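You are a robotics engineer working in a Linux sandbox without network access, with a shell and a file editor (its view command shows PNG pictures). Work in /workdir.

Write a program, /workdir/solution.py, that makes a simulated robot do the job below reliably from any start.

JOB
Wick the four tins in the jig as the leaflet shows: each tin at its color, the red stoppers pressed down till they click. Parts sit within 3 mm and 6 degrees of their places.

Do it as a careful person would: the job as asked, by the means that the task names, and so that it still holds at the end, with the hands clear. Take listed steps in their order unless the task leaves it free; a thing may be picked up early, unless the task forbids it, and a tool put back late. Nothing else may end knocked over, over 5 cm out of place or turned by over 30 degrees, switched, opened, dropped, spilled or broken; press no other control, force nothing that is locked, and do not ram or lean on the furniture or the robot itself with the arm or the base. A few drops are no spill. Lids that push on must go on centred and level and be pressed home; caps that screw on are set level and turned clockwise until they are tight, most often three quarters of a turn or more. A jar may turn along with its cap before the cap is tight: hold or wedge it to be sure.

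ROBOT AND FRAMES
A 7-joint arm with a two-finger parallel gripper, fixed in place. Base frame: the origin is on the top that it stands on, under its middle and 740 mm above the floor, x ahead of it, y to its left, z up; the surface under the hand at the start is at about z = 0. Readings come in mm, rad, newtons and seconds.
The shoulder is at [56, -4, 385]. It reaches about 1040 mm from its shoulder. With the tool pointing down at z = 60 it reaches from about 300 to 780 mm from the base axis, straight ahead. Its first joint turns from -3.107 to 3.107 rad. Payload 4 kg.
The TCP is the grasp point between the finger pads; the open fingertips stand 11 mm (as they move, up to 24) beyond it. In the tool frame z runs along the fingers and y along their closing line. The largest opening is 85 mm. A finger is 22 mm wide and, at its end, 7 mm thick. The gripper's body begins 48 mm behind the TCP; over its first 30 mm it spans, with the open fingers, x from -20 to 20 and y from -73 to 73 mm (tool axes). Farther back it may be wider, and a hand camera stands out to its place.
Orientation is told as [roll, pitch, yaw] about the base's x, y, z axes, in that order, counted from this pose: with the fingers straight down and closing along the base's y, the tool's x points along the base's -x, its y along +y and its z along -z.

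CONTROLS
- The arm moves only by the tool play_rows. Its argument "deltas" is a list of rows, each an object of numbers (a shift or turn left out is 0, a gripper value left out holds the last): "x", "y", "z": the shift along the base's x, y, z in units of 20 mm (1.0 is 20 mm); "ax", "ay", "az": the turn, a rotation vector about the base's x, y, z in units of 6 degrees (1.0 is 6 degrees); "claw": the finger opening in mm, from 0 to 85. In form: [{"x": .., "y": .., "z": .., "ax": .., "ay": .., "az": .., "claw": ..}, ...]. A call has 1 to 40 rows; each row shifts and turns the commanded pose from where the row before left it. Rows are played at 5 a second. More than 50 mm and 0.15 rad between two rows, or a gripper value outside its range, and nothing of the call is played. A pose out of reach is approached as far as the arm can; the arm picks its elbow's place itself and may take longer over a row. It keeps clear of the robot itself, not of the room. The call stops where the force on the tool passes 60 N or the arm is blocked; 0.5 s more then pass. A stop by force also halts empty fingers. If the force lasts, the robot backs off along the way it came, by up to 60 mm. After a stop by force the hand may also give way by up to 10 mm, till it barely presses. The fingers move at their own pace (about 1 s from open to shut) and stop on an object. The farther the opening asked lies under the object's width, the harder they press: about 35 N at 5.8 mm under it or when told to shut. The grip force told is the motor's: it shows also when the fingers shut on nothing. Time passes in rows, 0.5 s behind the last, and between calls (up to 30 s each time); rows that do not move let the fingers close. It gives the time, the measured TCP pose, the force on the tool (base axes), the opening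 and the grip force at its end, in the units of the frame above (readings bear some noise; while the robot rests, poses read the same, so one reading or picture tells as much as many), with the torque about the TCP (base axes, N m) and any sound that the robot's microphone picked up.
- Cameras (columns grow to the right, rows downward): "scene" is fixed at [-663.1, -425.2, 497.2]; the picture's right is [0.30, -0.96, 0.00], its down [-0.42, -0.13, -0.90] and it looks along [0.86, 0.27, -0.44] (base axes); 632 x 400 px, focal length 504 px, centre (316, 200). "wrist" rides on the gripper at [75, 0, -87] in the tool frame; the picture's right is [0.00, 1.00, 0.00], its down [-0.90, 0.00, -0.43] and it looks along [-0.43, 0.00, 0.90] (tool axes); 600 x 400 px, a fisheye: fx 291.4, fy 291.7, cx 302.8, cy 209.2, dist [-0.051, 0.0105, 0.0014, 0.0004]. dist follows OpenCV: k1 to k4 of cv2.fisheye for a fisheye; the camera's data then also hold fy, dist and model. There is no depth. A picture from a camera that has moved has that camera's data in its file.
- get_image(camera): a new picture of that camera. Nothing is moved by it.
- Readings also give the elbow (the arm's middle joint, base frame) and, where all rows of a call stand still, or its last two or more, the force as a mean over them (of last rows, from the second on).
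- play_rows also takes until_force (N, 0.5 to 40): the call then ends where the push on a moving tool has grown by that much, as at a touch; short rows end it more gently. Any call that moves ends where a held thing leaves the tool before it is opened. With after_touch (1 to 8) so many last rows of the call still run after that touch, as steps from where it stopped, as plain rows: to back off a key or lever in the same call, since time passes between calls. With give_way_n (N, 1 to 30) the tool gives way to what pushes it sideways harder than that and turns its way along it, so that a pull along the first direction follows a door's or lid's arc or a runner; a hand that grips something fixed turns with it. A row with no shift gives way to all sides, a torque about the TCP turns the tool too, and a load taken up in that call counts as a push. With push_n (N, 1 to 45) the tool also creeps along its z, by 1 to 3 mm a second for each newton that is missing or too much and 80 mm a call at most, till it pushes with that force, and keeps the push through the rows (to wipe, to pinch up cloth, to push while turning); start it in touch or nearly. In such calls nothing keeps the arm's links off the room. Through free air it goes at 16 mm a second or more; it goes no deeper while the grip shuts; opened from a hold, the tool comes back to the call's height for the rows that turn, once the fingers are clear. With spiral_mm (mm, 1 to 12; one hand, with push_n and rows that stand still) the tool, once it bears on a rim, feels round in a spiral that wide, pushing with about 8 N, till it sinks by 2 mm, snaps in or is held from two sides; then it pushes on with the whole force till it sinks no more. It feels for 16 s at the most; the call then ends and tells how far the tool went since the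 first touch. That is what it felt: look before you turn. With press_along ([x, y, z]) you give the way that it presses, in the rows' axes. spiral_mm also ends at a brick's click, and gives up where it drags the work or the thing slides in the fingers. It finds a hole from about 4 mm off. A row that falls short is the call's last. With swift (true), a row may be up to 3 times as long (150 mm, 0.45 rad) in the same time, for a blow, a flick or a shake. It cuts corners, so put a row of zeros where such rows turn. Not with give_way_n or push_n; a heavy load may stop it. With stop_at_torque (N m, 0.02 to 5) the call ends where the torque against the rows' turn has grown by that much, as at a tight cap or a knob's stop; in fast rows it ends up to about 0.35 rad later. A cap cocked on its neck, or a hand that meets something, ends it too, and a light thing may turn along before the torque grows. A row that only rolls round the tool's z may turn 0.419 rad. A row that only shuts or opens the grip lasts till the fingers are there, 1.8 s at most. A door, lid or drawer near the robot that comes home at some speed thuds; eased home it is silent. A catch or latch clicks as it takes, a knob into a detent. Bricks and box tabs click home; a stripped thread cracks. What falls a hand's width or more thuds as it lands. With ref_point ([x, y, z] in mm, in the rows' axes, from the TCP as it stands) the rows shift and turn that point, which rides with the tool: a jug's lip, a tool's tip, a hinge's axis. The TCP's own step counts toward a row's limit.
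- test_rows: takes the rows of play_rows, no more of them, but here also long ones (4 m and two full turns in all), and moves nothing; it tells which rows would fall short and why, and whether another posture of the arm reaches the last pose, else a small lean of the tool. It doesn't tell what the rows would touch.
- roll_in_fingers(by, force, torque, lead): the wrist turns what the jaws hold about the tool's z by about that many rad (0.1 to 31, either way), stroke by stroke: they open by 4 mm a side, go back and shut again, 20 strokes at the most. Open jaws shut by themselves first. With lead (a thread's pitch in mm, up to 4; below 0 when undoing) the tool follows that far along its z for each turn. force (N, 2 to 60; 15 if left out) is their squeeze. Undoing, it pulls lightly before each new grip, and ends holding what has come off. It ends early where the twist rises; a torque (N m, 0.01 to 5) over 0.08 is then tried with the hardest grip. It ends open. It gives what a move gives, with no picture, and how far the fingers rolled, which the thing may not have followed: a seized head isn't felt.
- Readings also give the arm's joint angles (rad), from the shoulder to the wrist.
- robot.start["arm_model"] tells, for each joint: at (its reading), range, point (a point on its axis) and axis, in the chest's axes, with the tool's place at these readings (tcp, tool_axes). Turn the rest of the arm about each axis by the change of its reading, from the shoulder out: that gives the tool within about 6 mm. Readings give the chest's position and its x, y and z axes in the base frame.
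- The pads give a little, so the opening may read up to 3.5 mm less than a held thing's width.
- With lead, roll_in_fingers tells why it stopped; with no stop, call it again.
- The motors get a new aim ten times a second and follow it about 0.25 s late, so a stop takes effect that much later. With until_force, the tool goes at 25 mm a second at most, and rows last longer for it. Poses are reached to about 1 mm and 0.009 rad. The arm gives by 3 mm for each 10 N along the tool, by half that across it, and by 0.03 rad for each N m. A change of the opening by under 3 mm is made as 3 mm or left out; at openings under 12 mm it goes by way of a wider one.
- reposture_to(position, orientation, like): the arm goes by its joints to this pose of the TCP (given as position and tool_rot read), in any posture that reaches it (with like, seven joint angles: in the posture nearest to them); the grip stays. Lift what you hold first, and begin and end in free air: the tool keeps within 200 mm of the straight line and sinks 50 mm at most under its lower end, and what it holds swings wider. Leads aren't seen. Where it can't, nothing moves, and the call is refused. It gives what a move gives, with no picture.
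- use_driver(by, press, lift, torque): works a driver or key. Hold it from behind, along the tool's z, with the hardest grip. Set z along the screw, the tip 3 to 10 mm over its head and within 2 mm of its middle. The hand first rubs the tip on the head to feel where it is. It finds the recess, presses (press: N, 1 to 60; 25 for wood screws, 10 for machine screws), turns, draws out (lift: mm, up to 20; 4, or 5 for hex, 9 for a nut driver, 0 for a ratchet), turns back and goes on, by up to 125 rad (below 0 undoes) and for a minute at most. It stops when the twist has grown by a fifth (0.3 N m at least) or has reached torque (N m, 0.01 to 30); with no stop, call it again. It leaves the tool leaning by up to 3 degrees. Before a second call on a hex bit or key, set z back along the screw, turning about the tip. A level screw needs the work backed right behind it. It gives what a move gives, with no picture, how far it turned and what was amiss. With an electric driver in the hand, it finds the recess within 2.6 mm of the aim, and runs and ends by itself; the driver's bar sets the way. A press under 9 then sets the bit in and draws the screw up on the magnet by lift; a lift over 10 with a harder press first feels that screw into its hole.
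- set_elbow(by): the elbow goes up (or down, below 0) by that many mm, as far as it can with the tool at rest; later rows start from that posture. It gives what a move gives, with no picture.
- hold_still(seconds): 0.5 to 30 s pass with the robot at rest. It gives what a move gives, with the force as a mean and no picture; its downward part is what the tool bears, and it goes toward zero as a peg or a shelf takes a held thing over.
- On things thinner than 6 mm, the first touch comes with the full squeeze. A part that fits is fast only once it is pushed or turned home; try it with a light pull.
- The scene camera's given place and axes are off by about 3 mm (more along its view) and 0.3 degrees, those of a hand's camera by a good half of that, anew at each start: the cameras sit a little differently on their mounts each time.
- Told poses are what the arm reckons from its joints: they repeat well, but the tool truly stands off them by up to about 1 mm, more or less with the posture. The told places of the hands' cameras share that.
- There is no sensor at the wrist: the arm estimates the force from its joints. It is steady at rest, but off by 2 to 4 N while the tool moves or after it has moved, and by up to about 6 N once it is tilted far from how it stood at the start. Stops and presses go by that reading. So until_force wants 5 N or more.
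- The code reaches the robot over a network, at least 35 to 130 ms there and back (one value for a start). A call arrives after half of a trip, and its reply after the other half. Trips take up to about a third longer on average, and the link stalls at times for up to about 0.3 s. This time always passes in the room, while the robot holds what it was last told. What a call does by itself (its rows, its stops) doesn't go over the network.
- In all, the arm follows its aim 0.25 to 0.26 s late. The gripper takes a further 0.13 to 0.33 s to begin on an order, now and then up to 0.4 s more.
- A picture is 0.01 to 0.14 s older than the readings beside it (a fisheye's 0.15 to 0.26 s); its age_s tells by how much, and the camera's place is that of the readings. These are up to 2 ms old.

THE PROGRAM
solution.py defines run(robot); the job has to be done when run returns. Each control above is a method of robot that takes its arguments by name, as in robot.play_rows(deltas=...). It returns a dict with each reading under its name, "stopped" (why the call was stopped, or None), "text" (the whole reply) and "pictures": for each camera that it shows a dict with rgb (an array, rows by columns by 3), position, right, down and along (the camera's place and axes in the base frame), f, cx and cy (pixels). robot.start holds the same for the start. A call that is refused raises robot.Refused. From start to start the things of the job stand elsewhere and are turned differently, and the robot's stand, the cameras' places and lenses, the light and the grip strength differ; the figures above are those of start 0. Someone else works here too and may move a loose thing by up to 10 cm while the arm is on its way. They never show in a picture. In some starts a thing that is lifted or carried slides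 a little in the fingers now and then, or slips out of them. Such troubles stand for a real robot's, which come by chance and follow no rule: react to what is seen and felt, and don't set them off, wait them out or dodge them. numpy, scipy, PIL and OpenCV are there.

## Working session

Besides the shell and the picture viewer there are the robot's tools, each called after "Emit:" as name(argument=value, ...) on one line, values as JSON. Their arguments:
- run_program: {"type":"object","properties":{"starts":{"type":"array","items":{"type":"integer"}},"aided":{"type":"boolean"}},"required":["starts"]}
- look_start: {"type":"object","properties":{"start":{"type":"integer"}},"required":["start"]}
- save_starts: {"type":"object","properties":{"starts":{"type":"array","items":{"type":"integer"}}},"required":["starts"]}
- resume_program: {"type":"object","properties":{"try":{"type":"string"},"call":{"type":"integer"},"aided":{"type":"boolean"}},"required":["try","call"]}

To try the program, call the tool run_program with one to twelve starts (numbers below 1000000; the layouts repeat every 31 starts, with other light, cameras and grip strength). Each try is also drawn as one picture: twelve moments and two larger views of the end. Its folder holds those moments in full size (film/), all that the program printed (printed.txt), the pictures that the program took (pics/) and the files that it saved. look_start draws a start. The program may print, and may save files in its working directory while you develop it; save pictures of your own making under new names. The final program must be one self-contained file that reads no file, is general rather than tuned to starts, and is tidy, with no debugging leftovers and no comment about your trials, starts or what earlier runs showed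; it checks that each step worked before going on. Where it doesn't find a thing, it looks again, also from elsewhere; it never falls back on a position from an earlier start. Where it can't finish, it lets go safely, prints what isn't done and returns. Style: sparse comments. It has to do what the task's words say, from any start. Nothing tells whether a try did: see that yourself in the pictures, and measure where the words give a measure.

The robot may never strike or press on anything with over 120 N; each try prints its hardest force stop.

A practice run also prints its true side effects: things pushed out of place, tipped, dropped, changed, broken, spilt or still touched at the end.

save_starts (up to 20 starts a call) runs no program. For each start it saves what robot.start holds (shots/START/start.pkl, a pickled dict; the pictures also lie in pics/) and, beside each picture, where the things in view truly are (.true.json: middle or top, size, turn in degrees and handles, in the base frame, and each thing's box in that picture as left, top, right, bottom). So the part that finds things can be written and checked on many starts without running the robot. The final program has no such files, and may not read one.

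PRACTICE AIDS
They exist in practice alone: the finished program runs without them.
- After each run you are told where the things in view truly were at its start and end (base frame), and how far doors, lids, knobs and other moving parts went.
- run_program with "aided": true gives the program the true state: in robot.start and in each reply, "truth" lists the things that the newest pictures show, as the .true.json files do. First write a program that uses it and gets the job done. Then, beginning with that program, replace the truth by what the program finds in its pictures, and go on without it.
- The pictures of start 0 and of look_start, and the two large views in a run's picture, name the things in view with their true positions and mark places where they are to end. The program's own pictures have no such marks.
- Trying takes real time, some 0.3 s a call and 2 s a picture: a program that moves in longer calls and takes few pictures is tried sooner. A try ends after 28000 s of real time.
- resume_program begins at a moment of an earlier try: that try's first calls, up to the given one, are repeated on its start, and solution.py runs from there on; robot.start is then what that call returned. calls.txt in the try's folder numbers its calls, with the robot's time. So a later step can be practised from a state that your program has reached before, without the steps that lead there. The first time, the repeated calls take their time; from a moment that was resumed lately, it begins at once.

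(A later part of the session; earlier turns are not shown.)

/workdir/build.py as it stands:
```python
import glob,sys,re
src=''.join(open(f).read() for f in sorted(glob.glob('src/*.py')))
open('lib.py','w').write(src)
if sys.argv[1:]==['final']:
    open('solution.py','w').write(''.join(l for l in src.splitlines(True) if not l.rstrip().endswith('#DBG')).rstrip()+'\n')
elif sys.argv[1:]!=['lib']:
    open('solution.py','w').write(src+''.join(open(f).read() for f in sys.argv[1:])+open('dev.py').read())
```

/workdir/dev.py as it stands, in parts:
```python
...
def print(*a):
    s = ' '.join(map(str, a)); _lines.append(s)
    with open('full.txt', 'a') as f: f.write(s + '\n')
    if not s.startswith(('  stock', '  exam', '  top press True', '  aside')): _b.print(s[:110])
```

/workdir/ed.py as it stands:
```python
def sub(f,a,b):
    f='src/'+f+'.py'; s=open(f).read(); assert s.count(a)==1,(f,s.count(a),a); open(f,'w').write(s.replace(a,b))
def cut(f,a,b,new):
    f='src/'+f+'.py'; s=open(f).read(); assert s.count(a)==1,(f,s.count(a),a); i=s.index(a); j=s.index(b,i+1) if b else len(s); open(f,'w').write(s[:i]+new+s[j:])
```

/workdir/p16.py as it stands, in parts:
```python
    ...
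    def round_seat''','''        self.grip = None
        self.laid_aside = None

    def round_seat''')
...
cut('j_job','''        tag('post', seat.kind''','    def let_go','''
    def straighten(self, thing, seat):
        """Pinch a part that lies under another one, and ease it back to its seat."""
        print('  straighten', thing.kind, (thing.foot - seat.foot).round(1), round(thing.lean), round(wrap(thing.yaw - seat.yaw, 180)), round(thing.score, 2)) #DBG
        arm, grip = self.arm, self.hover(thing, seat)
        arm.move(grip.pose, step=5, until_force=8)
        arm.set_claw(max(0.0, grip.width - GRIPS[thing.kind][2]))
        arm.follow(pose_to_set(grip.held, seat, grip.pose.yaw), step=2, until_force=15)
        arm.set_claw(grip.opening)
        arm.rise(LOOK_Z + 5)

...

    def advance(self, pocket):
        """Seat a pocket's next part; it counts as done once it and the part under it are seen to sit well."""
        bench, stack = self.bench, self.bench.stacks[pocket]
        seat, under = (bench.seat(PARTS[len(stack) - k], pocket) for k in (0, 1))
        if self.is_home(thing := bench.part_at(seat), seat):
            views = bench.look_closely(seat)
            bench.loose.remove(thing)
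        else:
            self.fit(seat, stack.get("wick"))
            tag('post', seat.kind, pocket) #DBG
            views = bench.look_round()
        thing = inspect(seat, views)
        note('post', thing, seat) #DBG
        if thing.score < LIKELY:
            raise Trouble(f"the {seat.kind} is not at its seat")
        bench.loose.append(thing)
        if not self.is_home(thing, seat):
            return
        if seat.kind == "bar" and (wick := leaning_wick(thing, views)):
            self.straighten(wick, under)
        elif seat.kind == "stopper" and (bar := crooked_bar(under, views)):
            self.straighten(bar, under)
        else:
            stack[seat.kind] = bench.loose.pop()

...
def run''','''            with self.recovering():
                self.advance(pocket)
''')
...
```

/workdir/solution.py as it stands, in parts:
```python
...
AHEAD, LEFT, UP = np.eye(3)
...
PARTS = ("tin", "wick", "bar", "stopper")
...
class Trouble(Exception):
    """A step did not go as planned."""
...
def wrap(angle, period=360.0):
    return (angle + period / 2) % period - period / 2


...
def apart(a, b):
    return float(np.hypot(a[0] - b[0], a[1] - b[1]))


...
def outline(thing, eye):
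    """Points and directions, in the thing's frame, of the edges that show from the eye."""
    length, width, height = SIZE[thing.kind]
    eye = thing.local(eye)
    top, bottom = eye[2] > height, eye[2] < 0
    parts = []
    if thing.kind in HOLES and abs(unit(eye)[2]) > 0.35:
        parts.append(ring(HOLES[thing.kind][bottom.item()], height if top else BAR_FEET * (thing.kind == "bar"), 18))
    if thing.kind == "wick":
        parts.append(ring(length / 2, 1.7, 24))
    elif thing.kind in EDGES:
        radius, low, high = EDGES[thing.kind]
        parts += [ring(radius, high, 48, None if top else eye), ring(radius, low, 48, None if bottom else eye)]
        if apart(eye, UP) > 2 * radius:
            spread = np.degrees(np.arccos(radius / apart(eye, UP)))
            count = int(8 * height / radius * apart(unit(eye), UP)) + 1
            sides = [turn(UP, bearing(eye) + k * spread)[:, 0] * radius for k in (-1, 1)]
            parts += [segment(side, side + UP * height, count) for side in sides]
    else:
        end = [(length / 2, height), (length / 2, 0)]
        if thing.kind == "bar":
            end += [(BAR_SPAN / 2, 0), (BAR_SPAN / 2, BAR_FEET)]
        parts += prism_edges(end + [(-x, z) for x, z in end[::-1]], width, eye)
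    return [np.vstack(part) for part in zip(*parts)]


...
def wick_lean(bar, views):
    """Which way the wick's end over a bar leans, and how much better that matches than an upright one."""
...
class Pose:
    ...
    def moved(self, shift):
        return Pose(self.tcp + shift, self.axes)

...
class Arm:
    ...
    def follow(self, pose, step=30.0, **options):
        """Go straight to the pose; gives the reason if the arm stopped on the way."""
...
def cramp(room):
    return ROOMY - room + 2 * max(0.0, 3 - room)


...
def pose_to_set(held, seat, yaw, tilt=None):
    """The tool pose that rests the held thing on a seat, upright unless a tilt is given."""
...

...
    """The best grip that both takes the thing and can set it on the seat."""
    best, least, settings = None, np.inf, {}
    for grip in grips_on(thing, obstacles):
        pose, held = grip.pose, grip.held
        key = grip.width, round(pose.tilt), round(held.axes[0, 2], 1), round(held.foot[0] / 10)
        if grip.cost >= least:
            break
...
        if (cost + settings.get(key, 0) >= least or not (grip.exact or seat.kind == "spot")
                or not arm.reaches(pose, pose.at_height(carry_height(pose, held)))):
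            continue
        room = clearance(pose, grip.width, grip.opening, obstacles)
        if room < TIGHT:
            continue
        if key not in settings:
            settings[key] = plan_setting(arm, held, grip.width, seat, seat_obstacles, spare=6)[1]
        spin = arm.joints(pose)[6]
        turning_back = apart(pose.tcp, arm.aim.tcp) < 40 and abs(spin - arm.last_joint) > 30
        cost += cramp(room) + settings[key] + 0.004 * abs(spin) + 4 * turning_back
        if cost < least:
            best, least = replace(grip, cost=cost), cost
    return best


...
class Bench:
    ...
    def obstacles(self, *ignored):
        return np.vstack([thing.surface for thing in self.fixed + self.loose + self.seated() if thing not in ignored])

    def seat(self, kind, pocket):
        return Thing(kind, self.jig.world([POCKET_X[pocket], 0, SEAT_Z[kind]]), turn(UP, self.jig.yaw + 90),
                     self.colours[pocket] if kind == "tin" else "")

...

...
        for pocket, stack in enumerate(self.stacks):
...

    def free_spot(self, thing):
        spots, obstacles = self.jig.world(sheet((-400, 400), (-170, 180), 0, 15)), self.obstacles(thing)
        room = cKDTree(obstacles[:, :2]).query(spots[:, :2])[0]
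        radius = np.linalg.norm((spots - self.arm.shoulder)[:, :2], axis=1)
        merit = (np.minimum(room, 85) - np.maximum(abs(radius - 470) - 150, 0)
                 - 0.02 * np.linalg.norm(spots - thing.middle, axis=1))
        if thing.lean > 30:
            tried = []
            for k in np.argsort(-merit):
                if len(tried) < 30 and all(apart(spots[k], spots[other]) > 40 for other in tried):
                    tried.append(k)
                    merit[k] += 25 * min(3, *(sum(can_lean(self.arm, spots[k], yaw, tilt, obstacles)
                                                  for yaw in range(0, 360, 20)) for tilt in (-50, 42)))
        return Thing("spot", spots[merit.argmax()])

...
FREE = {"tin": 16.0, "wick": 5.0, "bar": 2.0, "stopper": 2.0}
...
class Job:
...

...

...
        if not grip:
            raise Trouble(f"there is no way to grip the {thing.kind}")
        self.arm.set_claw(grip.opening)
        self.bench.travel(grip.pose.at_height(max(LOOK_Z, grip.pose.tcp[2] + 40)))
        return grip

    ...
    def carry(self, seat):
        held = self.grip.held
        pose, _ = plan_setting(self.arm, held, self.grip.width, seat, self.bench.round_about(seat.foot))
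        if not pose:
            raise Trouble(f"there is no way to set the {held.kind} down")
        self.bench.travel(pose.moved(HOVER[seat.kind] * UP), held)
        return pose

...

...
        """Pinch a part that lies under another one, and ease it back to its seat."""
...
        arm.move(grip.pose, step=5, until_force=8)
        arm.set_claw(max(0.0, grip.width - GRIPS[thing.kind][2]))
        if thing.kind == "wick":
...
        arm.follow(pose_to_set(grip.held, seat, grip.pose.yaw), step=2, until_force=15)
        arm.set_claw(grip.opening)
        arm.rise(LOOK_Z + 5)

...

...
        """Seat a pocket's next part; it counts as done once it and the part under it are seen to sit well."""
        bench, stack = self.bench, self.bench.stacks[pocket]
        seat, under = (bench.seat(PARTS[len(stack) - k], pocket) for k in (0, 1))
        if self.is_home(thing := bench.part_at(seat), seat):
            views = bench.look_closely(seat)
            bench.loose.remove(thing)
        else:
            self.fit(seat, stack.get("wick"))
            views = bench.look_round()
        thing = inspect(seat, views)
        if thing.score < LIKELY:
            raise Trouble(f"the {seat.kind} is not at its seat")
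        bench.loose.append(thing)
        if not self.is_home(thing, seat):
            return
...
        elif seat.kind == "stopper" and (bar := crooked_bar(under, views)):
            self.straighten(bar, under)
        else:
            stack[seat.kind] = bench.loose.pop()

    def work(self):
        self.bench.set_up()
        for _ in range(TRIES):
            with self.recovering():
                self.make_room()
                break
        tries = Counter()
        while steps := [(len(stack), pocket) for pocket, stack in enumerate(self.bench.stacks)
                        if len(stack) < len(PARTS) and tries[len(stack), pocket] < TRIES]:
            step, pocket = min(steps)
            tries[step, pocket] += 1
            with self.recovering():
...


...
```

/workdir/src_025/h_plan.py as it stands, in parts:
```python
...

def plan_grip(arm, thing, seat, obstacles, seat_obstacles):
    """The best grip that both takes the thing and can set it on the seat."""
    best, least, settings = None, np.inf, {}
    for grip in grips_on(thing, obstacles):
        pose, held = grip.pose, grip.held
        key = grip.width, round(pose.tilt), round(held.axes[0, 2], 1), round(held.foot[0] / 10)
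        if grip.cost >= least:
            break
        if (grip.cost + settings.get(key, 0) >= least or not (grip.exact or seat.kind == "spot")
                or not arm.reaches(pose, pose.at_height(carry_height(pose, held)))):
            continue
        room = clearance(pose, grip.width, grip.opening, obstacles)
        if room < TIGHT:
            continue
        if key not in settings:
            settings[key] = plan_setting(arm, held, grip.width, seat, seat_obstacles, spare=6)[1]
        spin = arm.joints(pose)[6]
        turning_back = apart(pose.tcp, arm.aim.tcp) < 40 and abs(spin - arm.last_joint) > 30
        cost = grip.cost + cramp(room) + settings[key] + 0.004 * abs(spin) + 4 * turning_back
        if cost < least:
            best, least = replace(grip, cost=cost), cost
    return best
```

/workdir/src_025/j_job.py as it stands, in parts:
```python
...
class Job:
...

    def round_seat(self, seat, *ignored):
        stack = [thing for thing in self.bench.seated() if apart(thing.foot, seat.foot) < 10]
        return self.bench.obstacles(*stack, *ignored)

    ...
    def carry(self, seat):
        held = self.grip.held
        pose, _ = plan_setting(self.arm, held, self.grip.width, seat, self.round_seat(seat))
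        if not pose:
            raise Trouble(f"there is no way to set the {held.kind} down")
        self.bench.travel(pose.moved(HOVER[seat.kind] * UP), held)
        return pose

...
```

```bash
cd /workdir && cat src/a_head.py src/e_scan.py src/g_arm.py; cat t_askew.py
```

```text
"""Wick four candle tins: tins into the jig, then wicks, bars and stoppers."""
import itertools
from collections import Counter
from contextlib import contextmanager, suppress
from dataclasses import dataclass, field, replace
from functools import cache, cached_property

import cv2
import numpy as np
from scipy import ndimage
from scipy.optimize import least_squares, linear_sum_assignment, minimize
from scipy.spatial import cKDTree
from scipy.spatial.transform import Rotation

# Lengths are in mm and angles in degrees.
AHEAD, LEFT, UP = np.eye(3)
JIG_TOP, JIG_SIZE, JIG_SHIFT = 20.0, (370.0, 100.0), 8.0
POCKET_X, POCKET_R, POCKET_FLOOR = (-135.0, -45.0, 45.0, 135.0), 30.05, 8.0
LABEL_Y, LABEL_SIZE = 45.3, (60.0, 18.0)
SIZE = {"tin": (58.4, 58.4, 42.0), "wick": (20.0, 20.0, 74.0), "bar": (80.0, 16.0, 12.0),
        "stopper": (16.0, 16.0, 13.0), "rest": (200.0, 44.0, 7.0), "leaflet": (420.0, 300.0, 0.0)}
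BAR_FEET, BAR_SPAN = 5.0, 64.0
PARTS = ("tin", "wick", "bar", "stopper")
SEAT_Z = {"tin": 8.0, "wick": 12.0, "bar": 45.0, "stopper": 57.0}
TIN_COLOURS = ("blue", "yellow", "pink", "teal")
# Hue, its spread and the least saturation.
TINTS = {"blue": (228, 28, 0.15), "yellow": (52, 20, 0.35), "pink": (335, 30, 0.18), "teal": (174, 28, 0.15),
         "red": (2, 14, 0.42), "wood": (38, 27, 0.1)}
LEAFLET_LEAN, WALL_Y = 60.0, -395.0
# Heights at which a fallen part may lie: table, wick rest, jig and tins.
FLOORS = (0.0, 7.0, 20.0, 47.0)
GUESS_REACH = {"tin": 20.0, "wick": 2.5, "bar": 6.25, "stopper": 5.0, "rest": 6.25}
# Match scores that show a thing anywhere, and where it is expected.
SURE, LIKELY = 0.42, 0.32
WRIST_TO_TCP = 309.5
CARRY_Z, LOOK_Z, TRAVEL_Z, REST_Z = 120.0, 125.0, 165.0, 230.0


class Trouble(Exception):
    """A step did not go as planned."""


def unit(v):
    return v / (np.linalg.norm(v, axis=-1, keepdims=True) + 1e-12)


def wrap(angle, period=360.0):
    return (angle + period / 2) % period - period / 2


def bearing(v):
    return np.degrees(np.arctan2(v[1], v[0]))


def apart(a, b):
    return float(np.hypot(a[0] - b[0], a[1] - b[1]))


def at_height(p, z):
    return np.array([p[0], p[1], z], float)


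def turn(axis, angle):
    return cv2.Rodrigues(np.asarray(axis, float) * np.radians(angle))[0]


def circle(n):
    a = np.arange(n) * 2 * np.pi / n
    return np.c_[np.cos(a), np.sin(a), np.zeros(n)]


def sheet(xs, ys, z, step):
    spans = [np.linspace(a, b, int((b - a) / step) + 2) for a, b in (xs, ys)]
    return np.array([[x, y, z] for x, y in itertools.product(*spans)])


def tube(radius, heights, count):
    return np.vstack([circle(count) * radius + UP * z for z in heights])


def rectangle(size, step, inset=0.0):
    points, normals = [], []
    for k, sign in itertools.product((0, 1), (-1, 1)):
        half = size[1 - k] / 2 - inset
        side = np.zeros((max(3, int(2 * half / step) + 1), 3))
        side[:, k] = sign * size[k] / 2
        side[:, 1 - k] = np.linspace(-half, half, len(side))
        points.append(side)
        normals.append(np.tile(sign * np.eye(3)[k], (len(side), 1)))
    return np.vstack(points), np.vstack(normals)


@dataclass(eq=False)
class Thing:
    """A rigid thing; its origin is the middle of its underside."""
    kind: str
    foot: np.ndarray
    axes: np.ndarray = field(default_factory=lambda: np.eye(3))
    colour: str = ""
    score: float = 0.0
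    doubtful: bool = False

    def world(self, local):
        return np.asarray(local, float) @ self.axes.T + self.foot

    def local(self, world):
        return (np.asarray(world, float) - self.foot) @ self.axes

    def posed(self, axes):
        return replace(self, foot=self.middle - axes[:, 2] * SIZE[self.kind][2] / 2, axes=axes)

    @property
    def surface(self):
        return self.world(skin(self.kind))

    @property
    def lowest(self):
        return self.surface[:, 2].min()

    @property
    def middle(self):
        return self.world(UP * SIZE[self.kind][2] / 2)

    @property
    def yaw(self):
        return bearing(self.axes[:, 0])

    @property
    def lean(self):
        return np.degrees(np.arccos(np.clip(self.axes[2, 2], -1, 1)))


def best_first(things):
    return sorted(things, key=lambda thing: -thing.score)


def nearest_views(views, thing):
    seeing = [view for view in views if view.sees(thing.middle)[0]] or views
    return sorted(seeing, key=lambda view: np.linalg.norm(view.eye - thing.middle))[:5]


def fit_fallen_wick(guess, views):
    wick = refine(guess, views, np.eye(3), guess.axes.T[:2])
    return replace(wick, score=min(wick.score, Match(wick, views, rod_only=True)(wick.foot, wick.axes)[0]))


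def locate(guess, views, reach):
    """The best match near a guess, for a thing that rests as the guess does."""
    views = nearest_views(views, guess)
    lying = 8 < guess.lean < 172
    if guess.kind == "wick":
        guess = search(guess, views, reach)
        return fit_fallen_wick(guess, views) if lying else refine(guess, views, np.eye(3))
    if lying or guess.kind not in EDGES:
        return refine(search(guess, views, reach, range(-6, 7, 2)), views, [AHEAD, LEFT], [UP])
    return refine(search(guess, views, reach), views, [AHEAD, LEFT])


def postures(thing):
    if thing.kind == "bar":
        return [[turn(UP, thing.yaw + yaw) @ turn(LEFT, pitch) @ turn(AHEAD, roll)
                 for yaw in (-6, 0, 6) for pitch in range(-40, 41, 10)] for roll in range(0, 360, 45)]
    return [[turn(UP, bearing(way)) @ turn(LEFT, lean) for way in circle(int(23 * np.sin(np.radians(lean))) + 1)]
            for lean in (*range(0, 91, 15), 180)]


def tint_lead(tin, views):
    """How much more of a tin's colour shows at its bottom than at its mouth."""
    lead = 0.0
    for view in views:
        facing = unit(view.eye - tin.middle) @ tin.axes[:, 2]
        end = tin.world(np.vstack([ring(radius, SIZE["tin"][2] * (facing > 0), 16)[0] for radius in (8, 18)]))
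        tinted = view.sample(view.tinted(tin.colour), view.pixel(end))
        lead -= facing * ((tinted - 0.5) * view.sees(end)).mean()
    return lead / len(views)


def fit_freely(thing, views):
    """Refine the whole pose; a thing is likelier to lie flat than to lean."""
    spins = {"bar": thing.axes.T, "tin": thing.axes.T[:2], "stopper": 3 * thing.axes.T[:2]}[thing.kind]
    thing = refine(thing, views, np.eye(3), spins, borders="crisp_borders")
    side = unit(thing.axes[2] * [thing.kind != "bar", 1, 0])
    up = max((thing.axes @ way for way in (UP, -UP, side)), key=lambda way: way[2])
    if up[2] < 0.992:
        return replace(thing, score=thing.score - 0.04)
    flat = thing.posed(cv2.Rodrigues(np.cross(up, UP))[0] @ thing.axes)
    return replace(flat, foot=flat.foot - UP * flat.lowest * (flat.lowest < 3))


def settle(guess, views, reach):
    """The best match near a guess, however the thing rests."""
    if guess.kind == "wick":
        return locate(guess, views, reach)
    views, fits = nearest_views(views, guess), []
    steps = np.arange(-reach, reach + 0.1, 2.5)
    along = steps * (2.5 if guess.kind == "bar" else 1)
    shifts = np.array(list(itertools.product(along, steps, FLOORS))) @ turn(UP, guess.yaw).T
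    for family in postures(guess):
        rough = []
        for thing in map(guess.posed, family):
            feet = thing.foot - UP * thing.lowest + shifts
            scores = Match(thing, views, borders="blurred_borders", stride=3)(feet, thing.axes)
            rough.append(replace(thing, foot=feet[scores.argmax()], score=scores.max()))
        fits += [fit_freely(thing, views) for thing in best_first(rough)[:2]]
    best = best_first(fits)[0]
    best = max(best, fit_freely(best.posed(best.axes @ turn(AHEAD, 180)), views),
               key=lambda thing: tint_lead(thing, views) if thing.kind == "tin" else thing.score)
    return replace(best, score=Match(best, views)(best.foot + np.outer((-1, 0, 1), UP), best.axes).max())


def inspect(seat, views):
    """The part at a seat; it counts as level and fully down unless it plainly is not."""
    level = locate(seat, views, 7.5)
    free = refine(level, nearest_views(views, seat), np.eye(3), level.axes.T[:2])
    if free.lean > (7.5 if seat.kind in EDGES else 4.5) or abs(free.middle[2] - seat.middle[2]) > 4:
        return free
    return replace(level, foot=at_height(level.foot, seat.foot[2]))


def wick_lean(bar, views):
    """Which way the wick's end over a bar leans, and how much better that matches than an upright one."""
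    views, ways = nearest_views(views, bar), unit(sheet((-9, 9), (-9, 9), 29, 0.8))[:, None]
    rods = ways * np.linspace(3, 28, 14)[:, None]
    scores = np.zeros(len(ways))
    for root in bar.world(sheet((-1, 1), (-1, 1), SIZE["bar"][2], 1.1)):
        sides = [(view, root + side * unit(np.cross(UP, view.eye - root))) for view in views for side in (-1.25, 1.25)]
        found, seen = np.sum([evidence(view, view.crisp_borders, start + rods, ways) for view, start in sides], axis=0)
        scores = np.maximum(scores, found / (seen + 0.2))
    upright = ways[:, 0, 2] > np.cos(np.radians(3))
    return bearing(ways[scores.argmax(), 0]), scores.max() - scores[upright].max()


def crooked_bar(seat, views):
    """The bar under a stopper, if it has turned or shifted."""
    bar = locate(seat, views, 3.75)
    turned = locate(search(seat, nearest_views(views, seat), 1.25, range(-90, 90, 3)), views, 1.25)
    if turned.score > bar.score + 0.05:
        bar = turned
    return None if sits_well(bar, seat) or bar.score < 0.25 else bar


def sits_well(thing, seat):
    askew = thing.kind == "bar" and abs(wrap(thing.yaw - seat.yaw, 180)) > 4
    return np.linalg.norm(thing.foot - seat.foot) < 2.5 and thing.lean < 4.5 and not askew


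def clash(thing, other):
    if other.kind in ("tin", "wick") and other.kind != thing.kind:
        return False
    core = other.local(thing.world(np.linspace(0.1, 0.9, 9)[:, None] * UP * SIZE[thing.kind][2]))
    points = skin(other.kind)
    if other.kind in ("jig", "rest"):
        sunken = core[core[:, 2] < points[:, 2].max() - 5, :2]
        return (cKDTree(points[:, :2]).query(sunken)[0] < 3).any()
    return ((core > points.min(0)) & (core < points.max(0))).all(1).any()


class Scan:
    """Finds things on a grid of places round the jig, from several views at once."""
    STEP = 2.0

    def __init__(self, views, jig, known, seats=()):
        self.views, self.jig, self.known, self.seats = views, jig, list(known), seats
        xs, ys = np.meshgrid(np.arange(-450, 451, self.STEP), np.arange(-350, 341, self.STEP))
        self.grid = jig.world(np.dstack([xs, ys, 0 * xs]))
        self.uncovered = self.footprints("leaflet", "stand").query(self.grid[..., :2], distance_upper_bound=9)[0] > 9

    def footprints(self, *kinds):
        return cKDTree(np.vstack([thing.surface[:, :2] for thing in self.known if thing.kind in kinds]))

    def share(self, images, z):
        """The mean of one image for each view, at each place of the grid lifted to height z."""
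        total = sight = 0
        for view, image in zip(self.views, images):
            pixels = view.pixel(self.grid + UP * z)
            total, sight = total + view.sample(image, pixels), sight + view.sample(view.clear, pixels)
        return total / (sight + 0.5)

    def tinted(self, colour, z):
        return self.share([view.tinted(colour) for view in self.views], z)

    def aligned(self, z, yaw):
        points, along = (self.grid + UP * z).reshape(-1, 1, 3), turn(UP, self.jig.yaw + yaw)[:, 0]
        found, seen = sum(np.array(evidence(view, view.borders, points, along)) for view in self.views)
        return (found / (seen + 0.5)).reshape(self.grid.shape[:2])

    def peaks(self, response, spacing, count, least):
        response = response * self.uncovered + 1e-9 * np.arange(response.size).reshape(response.shape)
        tops = (response == ndimage.maximum_filter(response, int(spacing / self.STEP))) & (response > least)
        return [tuple(cell) for cell in np.argwhere(tops)[np.argsort(-response[tops])[:count]]]

    def round_guesses(self, kind, colour, floor):
        length, tint = SIZE[kind][0], self.tinted(colour or "red", floor + 7)
        inner, outer = (cv2.GaussianBlur(tint, (0, 0), k * length / self.STEP) for k in (0.25, 0.6))
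        return [Thing(kind, self.grid[cell] + UP * floor, colour=colour)
                for cell in self.peaks(inner - outer, length, 14, 0.04)]

    def board_guesses(self, kind, floor):
        length, width, height = SIZE[kind]
        wood = self.tinted("wood", floor + height)
        for thing in self.known:
            points = skin(thing.kind)
            if thing.kind in ("jig", "rest") and points[:, 2].max() > floor:
                local = thing.local(self.grid)[..., :2]
                wood[((local > points.min(0)[:2] - 2) & (local < points.max(0)[:2] + 2)).all(2)] = 0.3
        steps = np.arange(-length / 2 - 12, length / 2 + 13, self.STEP)
        # Wood that lies on wood shows only by its edges.
        edges = np.dstack([self.aligned(floor + height, yaw) for yaw in (0, 45)]) if floor else None
        yaws, responses = range(0, 180, 6), []
        for yaw in yaws:
            beyond = abs(np.dstack(np.meshgrid(steps, steps)) @ turn(UP, yaw)[:2, :2]) - [length / 2, width / 2]
            inside, border, sides = (mask / mask.sum() for mask in (
                beyond.max(2) < 0, abs(beyond.max(2) - 6) < 3, (beyond[..., 0] < 0) & (abs(beyond[..., 1]) < 1.2)))
            response = cv2.filter2D(wood, -1, inside - border)
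            if floor:
                lines = cv2.filter2D(edges @ turn(UP, 2 * yaw)[:2, 0], -1, sides)
                response = np.maximum(response, 2 * lines * cv2.filter2D(wood, -1, inside))
            responses.append(response)
        best = np.argmax(responses, 0)
        return [Thing(kind, self.grid[cell] + UP * floor, turn(UP, self.jig.yaw + yaws[best[cell]]))
                for cell in self.peaks(np.max(responses, 0), 1.5 * width, 14, 0.15)]

    def wick_guesses(self):
        rod, along = segment(UP * 14, UP * 78, 7)
        response = np.zeros(self.grid.shape[:2])
        sight = response + 1
        for view in self.views:
            near = np.linalg.norm(self.grid - view.eye, axis=2) < 450
            found, seen = evidence(view, view.streaks, self.grid[near][:, None] + rod, along)
            response[near] += found
            sight[near] += seen
        return [Thing("wick", self.grid[cell]) for cell in self.peaks(response / sight, 20, 16, 0.2)]

    def rod_scores(self, points, along, pale):
        found, seen = np.sum([evidence(view, view.pale_streaks if pale else view.streaks, points, along)
                              for view in self.views], axis=0)
        return found / (seen + 1)

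    def fallen_wicks(self, pale):
        """Follow thin lines through space, and try the disc all along the best of them.

        A wick that lies low catches the light; a steep one may be paler or darker than its ground."""
        ways = np.vstack([circle(int(60 * np.sin(a))) * np.sin(a) + UP * np.cos(a)
< truncated 33 characters >n np.radians(np.arange(49, 90, 8) if pale else np.arange(14, 45, 7))])[:, None]
        strength = [np.linalg.norm(view.pale_streaks if pale else view.streaks, axis=2) for view in self.views]
        rods, guesses = [], []
        for z in range(5, 60, 5):
            for cell in self.peaks(self.share(strength, z), 20, 30, 0.2):
                point = self.grid[cell] + UP * z
                scores = self.rod_scores(point + ways * np.linspace(-16, 16, 7)[:, None], ways, pale)
                way = ways[scores.argmax(), 0]
                axes = turn(UP, bearing(way)) @ turn(LEFT, np.degrees(np.arccos(way[2])))
                rods.append(Thing("wick", point - way * SIZE["wick"][2] / 2, axes, score=scores.max()))
        for rod in best_first(rods):
            if all(np.linalg.norm(guess.middle - rod.middle) > 14 for guess in guesses):
                guesses.append(rod)
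        return [self.slide_disc(rod.posed(rod.axes @ turn(AHEAD, flip))) for rod in guesses[:24] for flip in (0, 180)]

    def slide_disc(self, rod):
        views, across = nearest_views(self.views, rod), rod.axes.T[:2]
        rod = refine(rod, views, across, 2 * across, rod_only=True)
        feet = rod.world(np.outer(np.arange(-33, 34, 1.5), UP))
        scores = Match(rod, views)(feet, rod.axes)
        return fit_fallen_wick(replace(rod, foot=feet[scores.argmax()]), views)

    def guesses(self, kind, colour, floor):
        if kind in EDGES:
            return self.round_guesses(kind, colour, floor)[:4 if colour else None]
        return self.board_guesses(kind, floor)[:3 if kind == "rest" else None]

    def standing(self, kind, colour):
        guesses = self.wick_guesses() if kind == "wick" else self.guesses(kind, colour, 0)
        return ([locate(guess, self.views, GUESS_REACH[kind]) for guess in guesses if self.is_free(guess)]
                + [inspect(seat, self.views) for seat in self.seats if (seat.kind, seat.colour) == (kind, colour)])

    def fallen(self, kind, colour):
        if kind == "wick":
            return self.fallen_wicks(pale=True) + self.fallen_wicks(pale=False)
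        taken, guesses = self.footprints(kind, "leaflet"), []
        for floor in FLOORS:
            guesses += [guess for guess in self.guesses(kind, colour, floor) if taken.query(guess.foot[:2])[0] > 9
                        and all(apart(guess.foot, other.foot) > 7 for other in guesses)][:3]
        return [settle(guess, self.views, max(10, GUESS_REACH[kind])) for guess in guesses]

    def colour_of(self, tin):
        walls = [tin.world(ring(EDGES["tin"][0], 27, 48, 0.6 * tin.local(view.eye))[0]) for view in self.views]
        return TIN_COLOURS[colour_costs(self.views, walls).argmin()]

    def is_free(self, thing):
        return not any(clash(thing, other) for other in self.known)

    def is_real(self, thing):
        if thing.kind != "wick":
            return thing.score > SURE
        if thing.lean < 8:
            return thing.score > LIKELY
        low = thing.foot[2] - SIZE["wick"][0] / 2 * np.sin(np.radians(thing.lean))
        rests = low > -4 and (low < 3.5 or self.footprints("jig", "rest", "tin").query(thing.foot[:2])[0] < 25)
        rests &= self.footprints("stand").query(thing.middle[:2])[0] > 14
        beyond = thing.world(np.linspace((-20, 82), (-8, 94), 5).T[..., None] * UP)
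        runs_on = self.rod_scores(beyond, thing.axes[:, 2], thing.lean > 45).max()
        thing.dbg = (round(runs_on, 2), rests) #DBG
        return thing.score > SURE and rests and runs_on < 0.25

    def find(self, kind, count, colour="", fallen=False):
        found = []
        for thing in best_first((self.fallen if fallen else self.standing)(kind, colour)):
            if (len(found) < count and self.is_real(thing) and self.is_free(thing)
                    and (kind != "tin" or self.colour_of(thing) == colour)):
                found.append(thing)
                self.known.append(thing)
            elif self.is_free(thing): self.bad = getattr(self, 'bad', []) + [thing] #DBG
        return found

    def leaflet(self):
        return refine(search(leaflet_at(self.jig, 0), self.views, 110, step=2.5), self.views, [AHEAD, LEFT], [UP])


def leaflet_at(jig, x):
    axes = jig.axes @ turn(AHEAD, -LEAFLET_LEAN)
    return Thing("leaflet", jig.world([x, -200, 5]) - axes[:, 1] * SIZE["leaflet"][1] / 2, axes)


@dataclass(eq=False)
class Pose:
    tcp: np.ndarray
    axes: np.ndarray

    @classmethod
    def of(cls, tcp, yaw, tilt):
        """With a positive tilt the wrist leans to the camera's side."""
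        return cls(tcp, turn(UP, yaw) @ turn(LEFT, -tilt) * [-1, 1, -1])

    @property
    def yaw(self):
        return bearing(self.axes[:, 1]) - 90

    @property
    def tilt(self):
        return np.degrees(np.arctan2(-self.axes[2, 0], -self.axes[2, 2]))

    @property
    def wrist(self):
        return self.tcp - WRIST_TO_TCP * self.axes[:, 2]

    def moved(self, shift):
        return Pose(self.tcp + shift, self.axes)

    def turned(self, angle):
        return Pose(self.tcp, turn(UP, angle) @ self.axes)

    def at_height(self, z):
        return Pose(at_height(self.tcp, z), self.axes)

    def in_hand(self, thing):
        return replace(thing, foot=(thing.foot - self.tcp) @ self.axes, axes=self.axes.T @ thing.axes)

    def in_room(self, held):
        return replace(held, foot=self.tcp + self.axes @ held.foot, axes=self.axes @ held.axes)


class Arm:
    UPPER, LOWER, NEAREST, FARTHEST = 420.8, 314.4, 252.0, 718.0

    def __init__(self, robot):
        self.robot = robot
        model, chest = robot.start["arm_model"], np.array(robot.start["chest position"])
        self.shoulder = at_height(chest + model["point"][0], chest[2])
        self.mount = np.zeros(6)
        self.clicks, self.missed = [], []
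        self._read(robot.start)
        self.aim = self.pose

    def _read(self, reply):
        axes = Rotation.from_euler("xyz", reply["tool_rot"]).as_matrix() * [-1, 1, -1]
        self.pose = Pose(np.array(reply["position"], float), axes)
        self.gap = reply["finger_gap"]
        self.push = reply["contact_force"][2]
        self.last_joint = np.degrees(reply["joint angles"][-1])
        if any(word in str(reply.get("heard")) for word in ("snap", "click")):
            self.clicks.append(self.pose.tcp)

    def clicked_at(self, place):
        return any(apart(click, place) < 40 for click in self.clicks)

    def joints(self, pose):
        """The joint angles that keep the elbow over the line from shoulder to wrist."""
        out = pose.wrist - self.shoulder
        cosine = (out @ out - self.UPPER ** 2 - self.LOWER ** 2) / (2 * self.UPPER * self.LOWER)
        elbow = np.arccos(np.clip(cosine, -1, 1))
        base = np.arctan2(out[1], out[0])
        shoulder = (np.arctan2(np.hypot(out[0], out[1]), out[2])
                    - np.arctan2(self.LOWER * np.sin(elbow), self.UPPER + self.LOWER * np.cos(elbow)))
        hand = Rotation.from_euler("ZY", [base, shoulder + elbow]).as_matrix().T @ pose.axes
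        roll = wrap(np.arctan2(hand[1, 2], hand[0, 2]), np.pi)
        bend = np.arctan2(hand[0, 2] * np.cos(roll) + hand[1, 2] * np.sin(roll), hand[2, 2])
        spin = np.arctan2(hand[1, 0] - hand[0, 1], hand[0, 0] + hand[1, 1]) - roll
        return np.degrees([base, shoulder, 0, elbow, -roll, bend, wrap(np.pi - spin, 2 * np.pi)])

    def pose_at(self, joints):
        base, shoulder, _, elbow, roll, bend, spin = joints
        upper = turn(UP, base) @ turn(LEFT, shoulder)
        lower = upper @ turn(LEFT, elbow)
        axes = lower @ turn(UP, -roll) @ turn(LEFT, bend) @ turn(UP, 180 - spin)
        return Pose(self.shoulder + (self.UPPER * upper + self.LOWER * lower + WRIST_TO_TCP * axes)[:, 2], axes)

    def between(self, start, end, share):
        """A pose on the even way round the shoulder, with the hand turning as the joints allow."""
        spin = (self.joints(end) - self.joints(start))[[0, 4, 6]].sum()
        ends = np.array([[apart(p.tcp, self.shoulder), bearing(self.outward(p)), p.tcp[2], p.yaw, p.tilt]
                         for p in (start, end)])
        ends[1, 3] = start.yaw + spin + wrap(end.yaw - start.yaw - spin)
        radius, side, z, yaw, tilt = ends[0] + share * (ends[1] - ends[0])
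        return Pose.of(at_height(self.shoulder + radius * turn(UP, side)[:, 0], z), yaw, tilt)

    def swept(self, start, end):
        first, last = self.joints(start), self.joints(end)
        for share in np.linspace(0, 1, int(abs(last - first).max() / 4) + 3):
            yield self.pose_at(first + share * (last - first))
            yield self.between(start, end, share)

    def outward(self, pose):
        return unit(at_height(pose.tcp - self.shoulder, 0))

    def reaches(self, *poses, spare=0.0):
        """Whether the arm can go through these poses without unwinding its wrist."""
        if any(apart(p.wrist, self.shoulder) < self.NEAREST + spare
               or np.linalg.norm(p.wrist - self.shoulder) > self.FARTHEST - spare for p in poses):
            return False
        if any(apart(p.tcp, q.tcp) < 15 and np.linalg.norm(p.axes - q.axes) < 0.17 for p in poses for q in self.missed):
            return False
        joints = np.array([self.joints(p) for p in poses])
        # Farther round, the arm would meet the pole on the stand.
        leftmost = np.interp(joints[:, 1], (28, 38), (84, 97))
        room = np.r_[leftmost - joints[:, 0], (85, 110, 160) - abs(joints[:, 4:]).max(0),
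                     50 - np.ptp(joints[:, 4:], axis=0)]
        return room.min() > spare / 3

    def within_reach(self, pose):
        out = pose.wrist - self.shoulder
        radius = np.hypot(out[0], out[1])
        allowed = np.clip(radius, self.NEAREST + 1, np.sqrt(self.FARTHEST ** 2 - out[2] ** 2) - 1)
        return pose.moved(at_height(out, 0) * (allowed / radius - 1))

    def nearest_reachable(self, pose):
        turned = (self.within_reach(pose.turned(change)) for change in sorted(range(-180, 180, 10), key=abs))
        return next(filter(self.reaches, turned), None)

    def follow(self, pose, step=30.0, **options):
        """Go straight to the pose; gives the reason if the arm stopped on the way."""
        start, shift = self.aim.tcp, pose.tcp - self.aim.tcp
        spin = Rotation.from_matrix(pose.axes @ self.aim.axes.T).as_rotvec(degrees=True)
        count = min(40, int(max(np.linalg.norm(shift) / step, np.linalg.norm(spin) / 8)) + 1)
        row = dict(zip(("x", "y", "z", "ax", "ay", "az"), (np.r_[shift / 20, spin / 6] / count).tolist()))
        reply = self.robot.play_rows(deltas=[row] * count, **options)
        self._read(reply)
        stop = reply["stopped"] or ("out of reach" if "out of reach" in reply["text"] else None)
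        if stop and "row's line" in stop:
            self.aim = Pose(start + unit(shift) * ((self.pose.tcp - start) @ unit(shift)), pose.axes)
        else:
            self.aim = self.pose if stop else pose
        return stop

    def move(self, pose, **options):
        stop = self.follow(pose, **options)
        if stop:
            self.missed.append(pose)
            raise Trouble(f"the arm stopped ({stop})")

    def rise(self, z):
        if self.aim.tcp[2] < z - 1:
            stop = self.follow(self.within_reach(self.aim.at_height(z)))
            if stop == "out of reach":
                self.follow(self.aim.moved(20 * self.outward(self.aim)))
                stop = self.follow(self.within_reach(self.aim.at_height(z)))
            if stop:
                raise Trouble(f"the arm stopped ({stop})")

    def leave_pole(self):
        angle = 65 - self.joints(self.aim)[0]
        if angle < -10:
            spin = turn(UP, angle)
            self.follow(Pose(self.shoulder + spin @ (self.aim.tcp - self.shoulder), spin @ self.aim.axes))

    def swing(self, pose, splits=2):
        """Go to the pose by the joints, in stages if the whole swing is too wide."""
        try:
            reply = self.robot.reposture_to(
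                position=pose.tcp.tolist(), like=np.radians(self.joints(pose)).tolist(),
                orientation=Rotation.from_matrix(pose.axes * [-1, 1, -1]).as_euler("xyz").tolist())
        except self.robot.Refused:
            print('  refused', splits, self.joints(self.aim).round(), self.joints(pose).round(), self.aim.tcp.round(), pose.tcp.round()) #DBG
            if splits:
                self.swing(self.within_reach(self.between(self.aim, pose, 0.5)), splits - 1)
                self.swing(pose, splits - 1)
            else:
                self.move(pose)
            return
        self._read(reply)
        self.aim = pose
        if reply["stopped"] or np.linalg.norm(self.pose.tcp - pose.tcp) > 5:
            self.aim = self.pose
            self.missed.append(pose)
            print('  SWING STOP', reply['stopped'], self.pose.tcp) #DBG
            raise Trouble(f"the arm stopped ({reply['stopped']})")

    def press(self, most_force):
        start = self.aim
        # A loaded arm springs outward, so the push slants inward.
        way = -UP - at_height(start.tcp - self.shoulder, 0) / 1200
        for depth in np.arange(3.0, 36.0, 2.5):
            stop = self.follow(start.moved(way * depth), step=1.5)
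            sunk = start.tcp[2] - self.pose.tcp[2]
            if stop or self.clicked_at(start.tcp) or self.push > most_force or sunk > 5:
                break
        self.follow(start, step=3)

    def set_claw(self, opening):
        if abs(opening - self.gap) > 1:
            self._read(self.robot.play_rows(deltas=[{"claw": float(opening)}]))

    def look(self):
        self._read(self.robot.hold_still(seconds=0.5))
        return View(self.robot.get_image(camera="wrist")["pictures"]["wrist"], self.gap, self.mount)




_fit = Job.fit
_done = set()
def _fit2(self, seat, wick):
    _fit(self, seat, wick)
    key = seat.kind, tuple(seat.foot.round())
    if seat.kind not in ('bar', 'stopper') or key in _done: return
    _done.add(key)
    rng = np.random.default_rng(int(abs(seat.foot[0]) * 1000) + len(_done))
    arm = self.arm
    kind = PARTS[PARTS.index(seat.kind) - 1]
    under = replace(seat, kind=kind, foot=at_height(seat.foot, SEAT_Z[kind]))
    grip = self.hover(under, under)
    arm.move(grip.pose, step=5, until_force=12)
    arm.set_claw(max(0.0, grip.width - GRIPS[kind][2]))
    c = at_height(seat.foot, 55)
    if kind == 'wick':
        arm.follow(arm.aim.moved(6 * UP), step=2)
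        R = turn(arm.aim.axes[:, 1], 13)
        P = [Pose(c + r @ (arm.aim.tcp - c), r @ arm.aim.axes) for r in (R, R.T)]
        P = [p for p in P if arm.reaches(p)] or [arm.aim]
        arm.follow(P[rng.integers(len(P))], step=1)
        arm.follow(arm.aim.moved(-3 * UP), step=2)
    else:
        R = turn(UP, rng.uniform(8, 35) * rng.choice([-1, 1]))
        arm.follow(Pose(c + R @ (arm.aim.tcp - c), R @ arm.aim.axes), step=1)
    arm.set_claw(grip.opening)
    arm.rise(LOOK_Z + 5)
Job.fit = _fit2
```

```bash
cd /workdir && cat ed.py && cat > p18.py <<'EOF'
from ed import *
sub('i_bench', '''    def free_spot(self, thing):
''', '''    def round_about(self, place, *ignored):
        """The obstacles round a place, without the parts that are stacked in a pocket there."""
        for pocket, stack in enumerate(self.stacks):
            seats = [self.seat(kind, pocket) for kind in PARTS]
            if apart(seats[0].foot, place) < 10:
                return self.obstacles(*ignored, *stack.values(), *map(self.part_at, seats))
        return self.obstacles(*ignored)

    def free_spot(self, thing):
''')
cut('j_job', '    def round_seat(self', '        if not grip:\n            raise Trouble(f"there is no way to grip', '''    def plan(self, thing, seat, heading=None):
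        here, there = (self.bench.round_about(place.foot, thing) for place in (thing, seat))
        return plan_grip(self.arm, thing, seat, here, there, heading)

    def hover(self, thing, seat, heading=None):
        grip = self.plan(thing, seat, heading)
''')
sub('j_job', 'self.round_seat(seat))', 'self.bench.round_about(seat.foot))')
sub('h_plan', 'def plan_grip(arm, thing, seat, obstacles, seat_obstacles):', 'def plan_grip(arm, thing, seat, obstacles, seat_obstacles, heading=None):')
sub('h_plan', '''        if (grip.cost + settings.get(key, 0) >= least or not''', '''        cost = grip.cost + (0 if heading is None else 0.15 * abs(wrap(pose.yaw - heading, 180)))
        if (cost + settings.get(key, 0) >= least or not''')
sub('h_plan', 'cost = grip.cost + cramp(room) + settings[key]', 'cost += cramp(room) + settings[key]')
sub('j_job', '    def straighten(self, thing, seat):', '    def straighten(self, thing, seat, heading=None):')
sub('j_job', 'self.arm, self.hover(thing, seat)\n', 'self.arm, self.hover(thing, seat, heading)\n')
sub('j_job', '''        arm.follow(pose_to_set(grip.held, seat, grip.pose.yaw), step=2, until_force=15)
''', '''        if thing.kind == "wick":
            arm.follow(grip.pose.moved(FREE["wick"] * UP), step=2)
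        arm.follow(pose_to_set(grip.held, seat, grip.pose.yaw), step=2, until_force=15)
''')
sub('j_job', 'def advance(self, pocket):', 'def advance(self, pocket, attempt):')
cut('j_job', '        if seat.kind == "bar" and (wick := leaning_wick', '        elif seat.kind == "stopper" and (bar :=', '''        way, margin = wick_lean(thing, views) if seat.kind == "bar" else (0, 0)
        if margin > 0.03: print('  wick lean', round(way), round(margin, 3)) #DBG
        if margin > 0.04 + 0.02 * attempt:
            self.straighten(under, under, way + 90)
            self.straighten(under, under, way)
''')
sub('j_job', 'self.advance(pocket)', 'self.advance(pocket, tries[step, pocket])')
EOF
python3 p18.py && python3 build.py final && python3 x_lint.py && sed -n '/def plan(self/,/return grip/p;/def straighten/,/rise/p;/def advance/,/loose.pop/p' solution.py
```

```text
def sub(f,a,b):
    f='src/'+f+'.py'; s=open(f).read(); assert s.count(a)==1,(f,s.count(a),a); open(f,'w').write(s.replace(a,b))
def cut(f,a,b,new):
    f='src/'+f+'.py'; s=open(f).read(); assert s.count(a)==1,(f,s.count(a),a); i=s.index(a); j=s.index(b,i+1) if b else len(s); open(f,'w').write(s[:i]+new+s[j:])
unused ['run'] ['run', '__call__']
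undefined set()
long [] lines 1720 comments 13 docstrings 53
    def plan(self, thing, seat, heading=None):
        here, there = (self.bench.round_about(place.foot, thing) for place in (thing, seat))
        return plan_grip(self.arm, thing, seat, here, there, heading)

    def hover(self, thing, seat, heading=None):
        grip = self.plan(thing, seat, heading)
        if not grip:
            raise Trouble(f"there is no way to grip the {thing.kind}")
        self.arm.set_claw(grip.opening)
        self.bench.travel(grip.pose.at_height(max(LOOK_Z, grip.pose.tcp[2] + 40)))
        return grip
    def straighten(self, thing, seat, heading=None):
        """Pinch a part that lies under another one, and ease it back to its seat."""
        arm, grip = self.arm, self.hover(thing, seat, heading)
        arm.move(grip.pose, step=5, until_force=8)
        arm.set_claw(max(0.0, grip.width - GRIPS[thing.kind][2]))
        if thing.kind == "wick":
            arm.follow(grip.pose.moved(FREE["wick"] * UP), step=2)
        arm.follow(pose_to_set(grip.held, seat, grip.pose.yaw), step=2, until_force=15)
        arm.set_claw(grip.opening)
        arm.rise(LOOK_Z + 5)
    def advance(self, pocket, attempt):
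        """Seat a pocket's next part; it counts as done once it and the part under it are seen to sit well."""
        bench, stack = self.bench, self.bench.stacks[pocket]
        seat, under = (bench.seat(PARTS[len(stack) - k], pocket) for k in (0, 1))
        if self.is_home(thing := bench.part_at(seat), seat):
            views = bench.look_closely(seat)
            bench.loose.remove(thing)
        else:
            self.fit(seat, stack.get("wick"))
            views = bench.look_round()
        thing = inspect(seat, views)
        if thing.score < LIKELY:
            raise Trouble(f"the {seat.kind} is not at its seat")
        bench.loose.append(thing)
        if not self.is_home(thing, seat):
            return
        way, margin = wick_lean(thing, views) if seat.kind == "bar" else (0, 0)
        if margin > 0.04 + 0.02 * attempt:
            self.straighten(under, under, way + 90)
            self.straighten(under, under, way)
        elif seat.kind == "stopper" and (bar := crooked_bar(under, views)):
            self.straighten(bar, under)
        else:
            stack[seat.kind] = bench.loose.pop()
```

```bash
cd /workdir && python3 build.py t_askew.py && tail -3 solution.py
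```

```text
    s = ' '.join(map(str, a)); _lines.append(s)
    with open('full.txt', 'a') as f: f.write(s + '\n')
    if not s.startswith(('  stock', '  exam', '  top press True', '  aside')): _b.print(s[:110])
```

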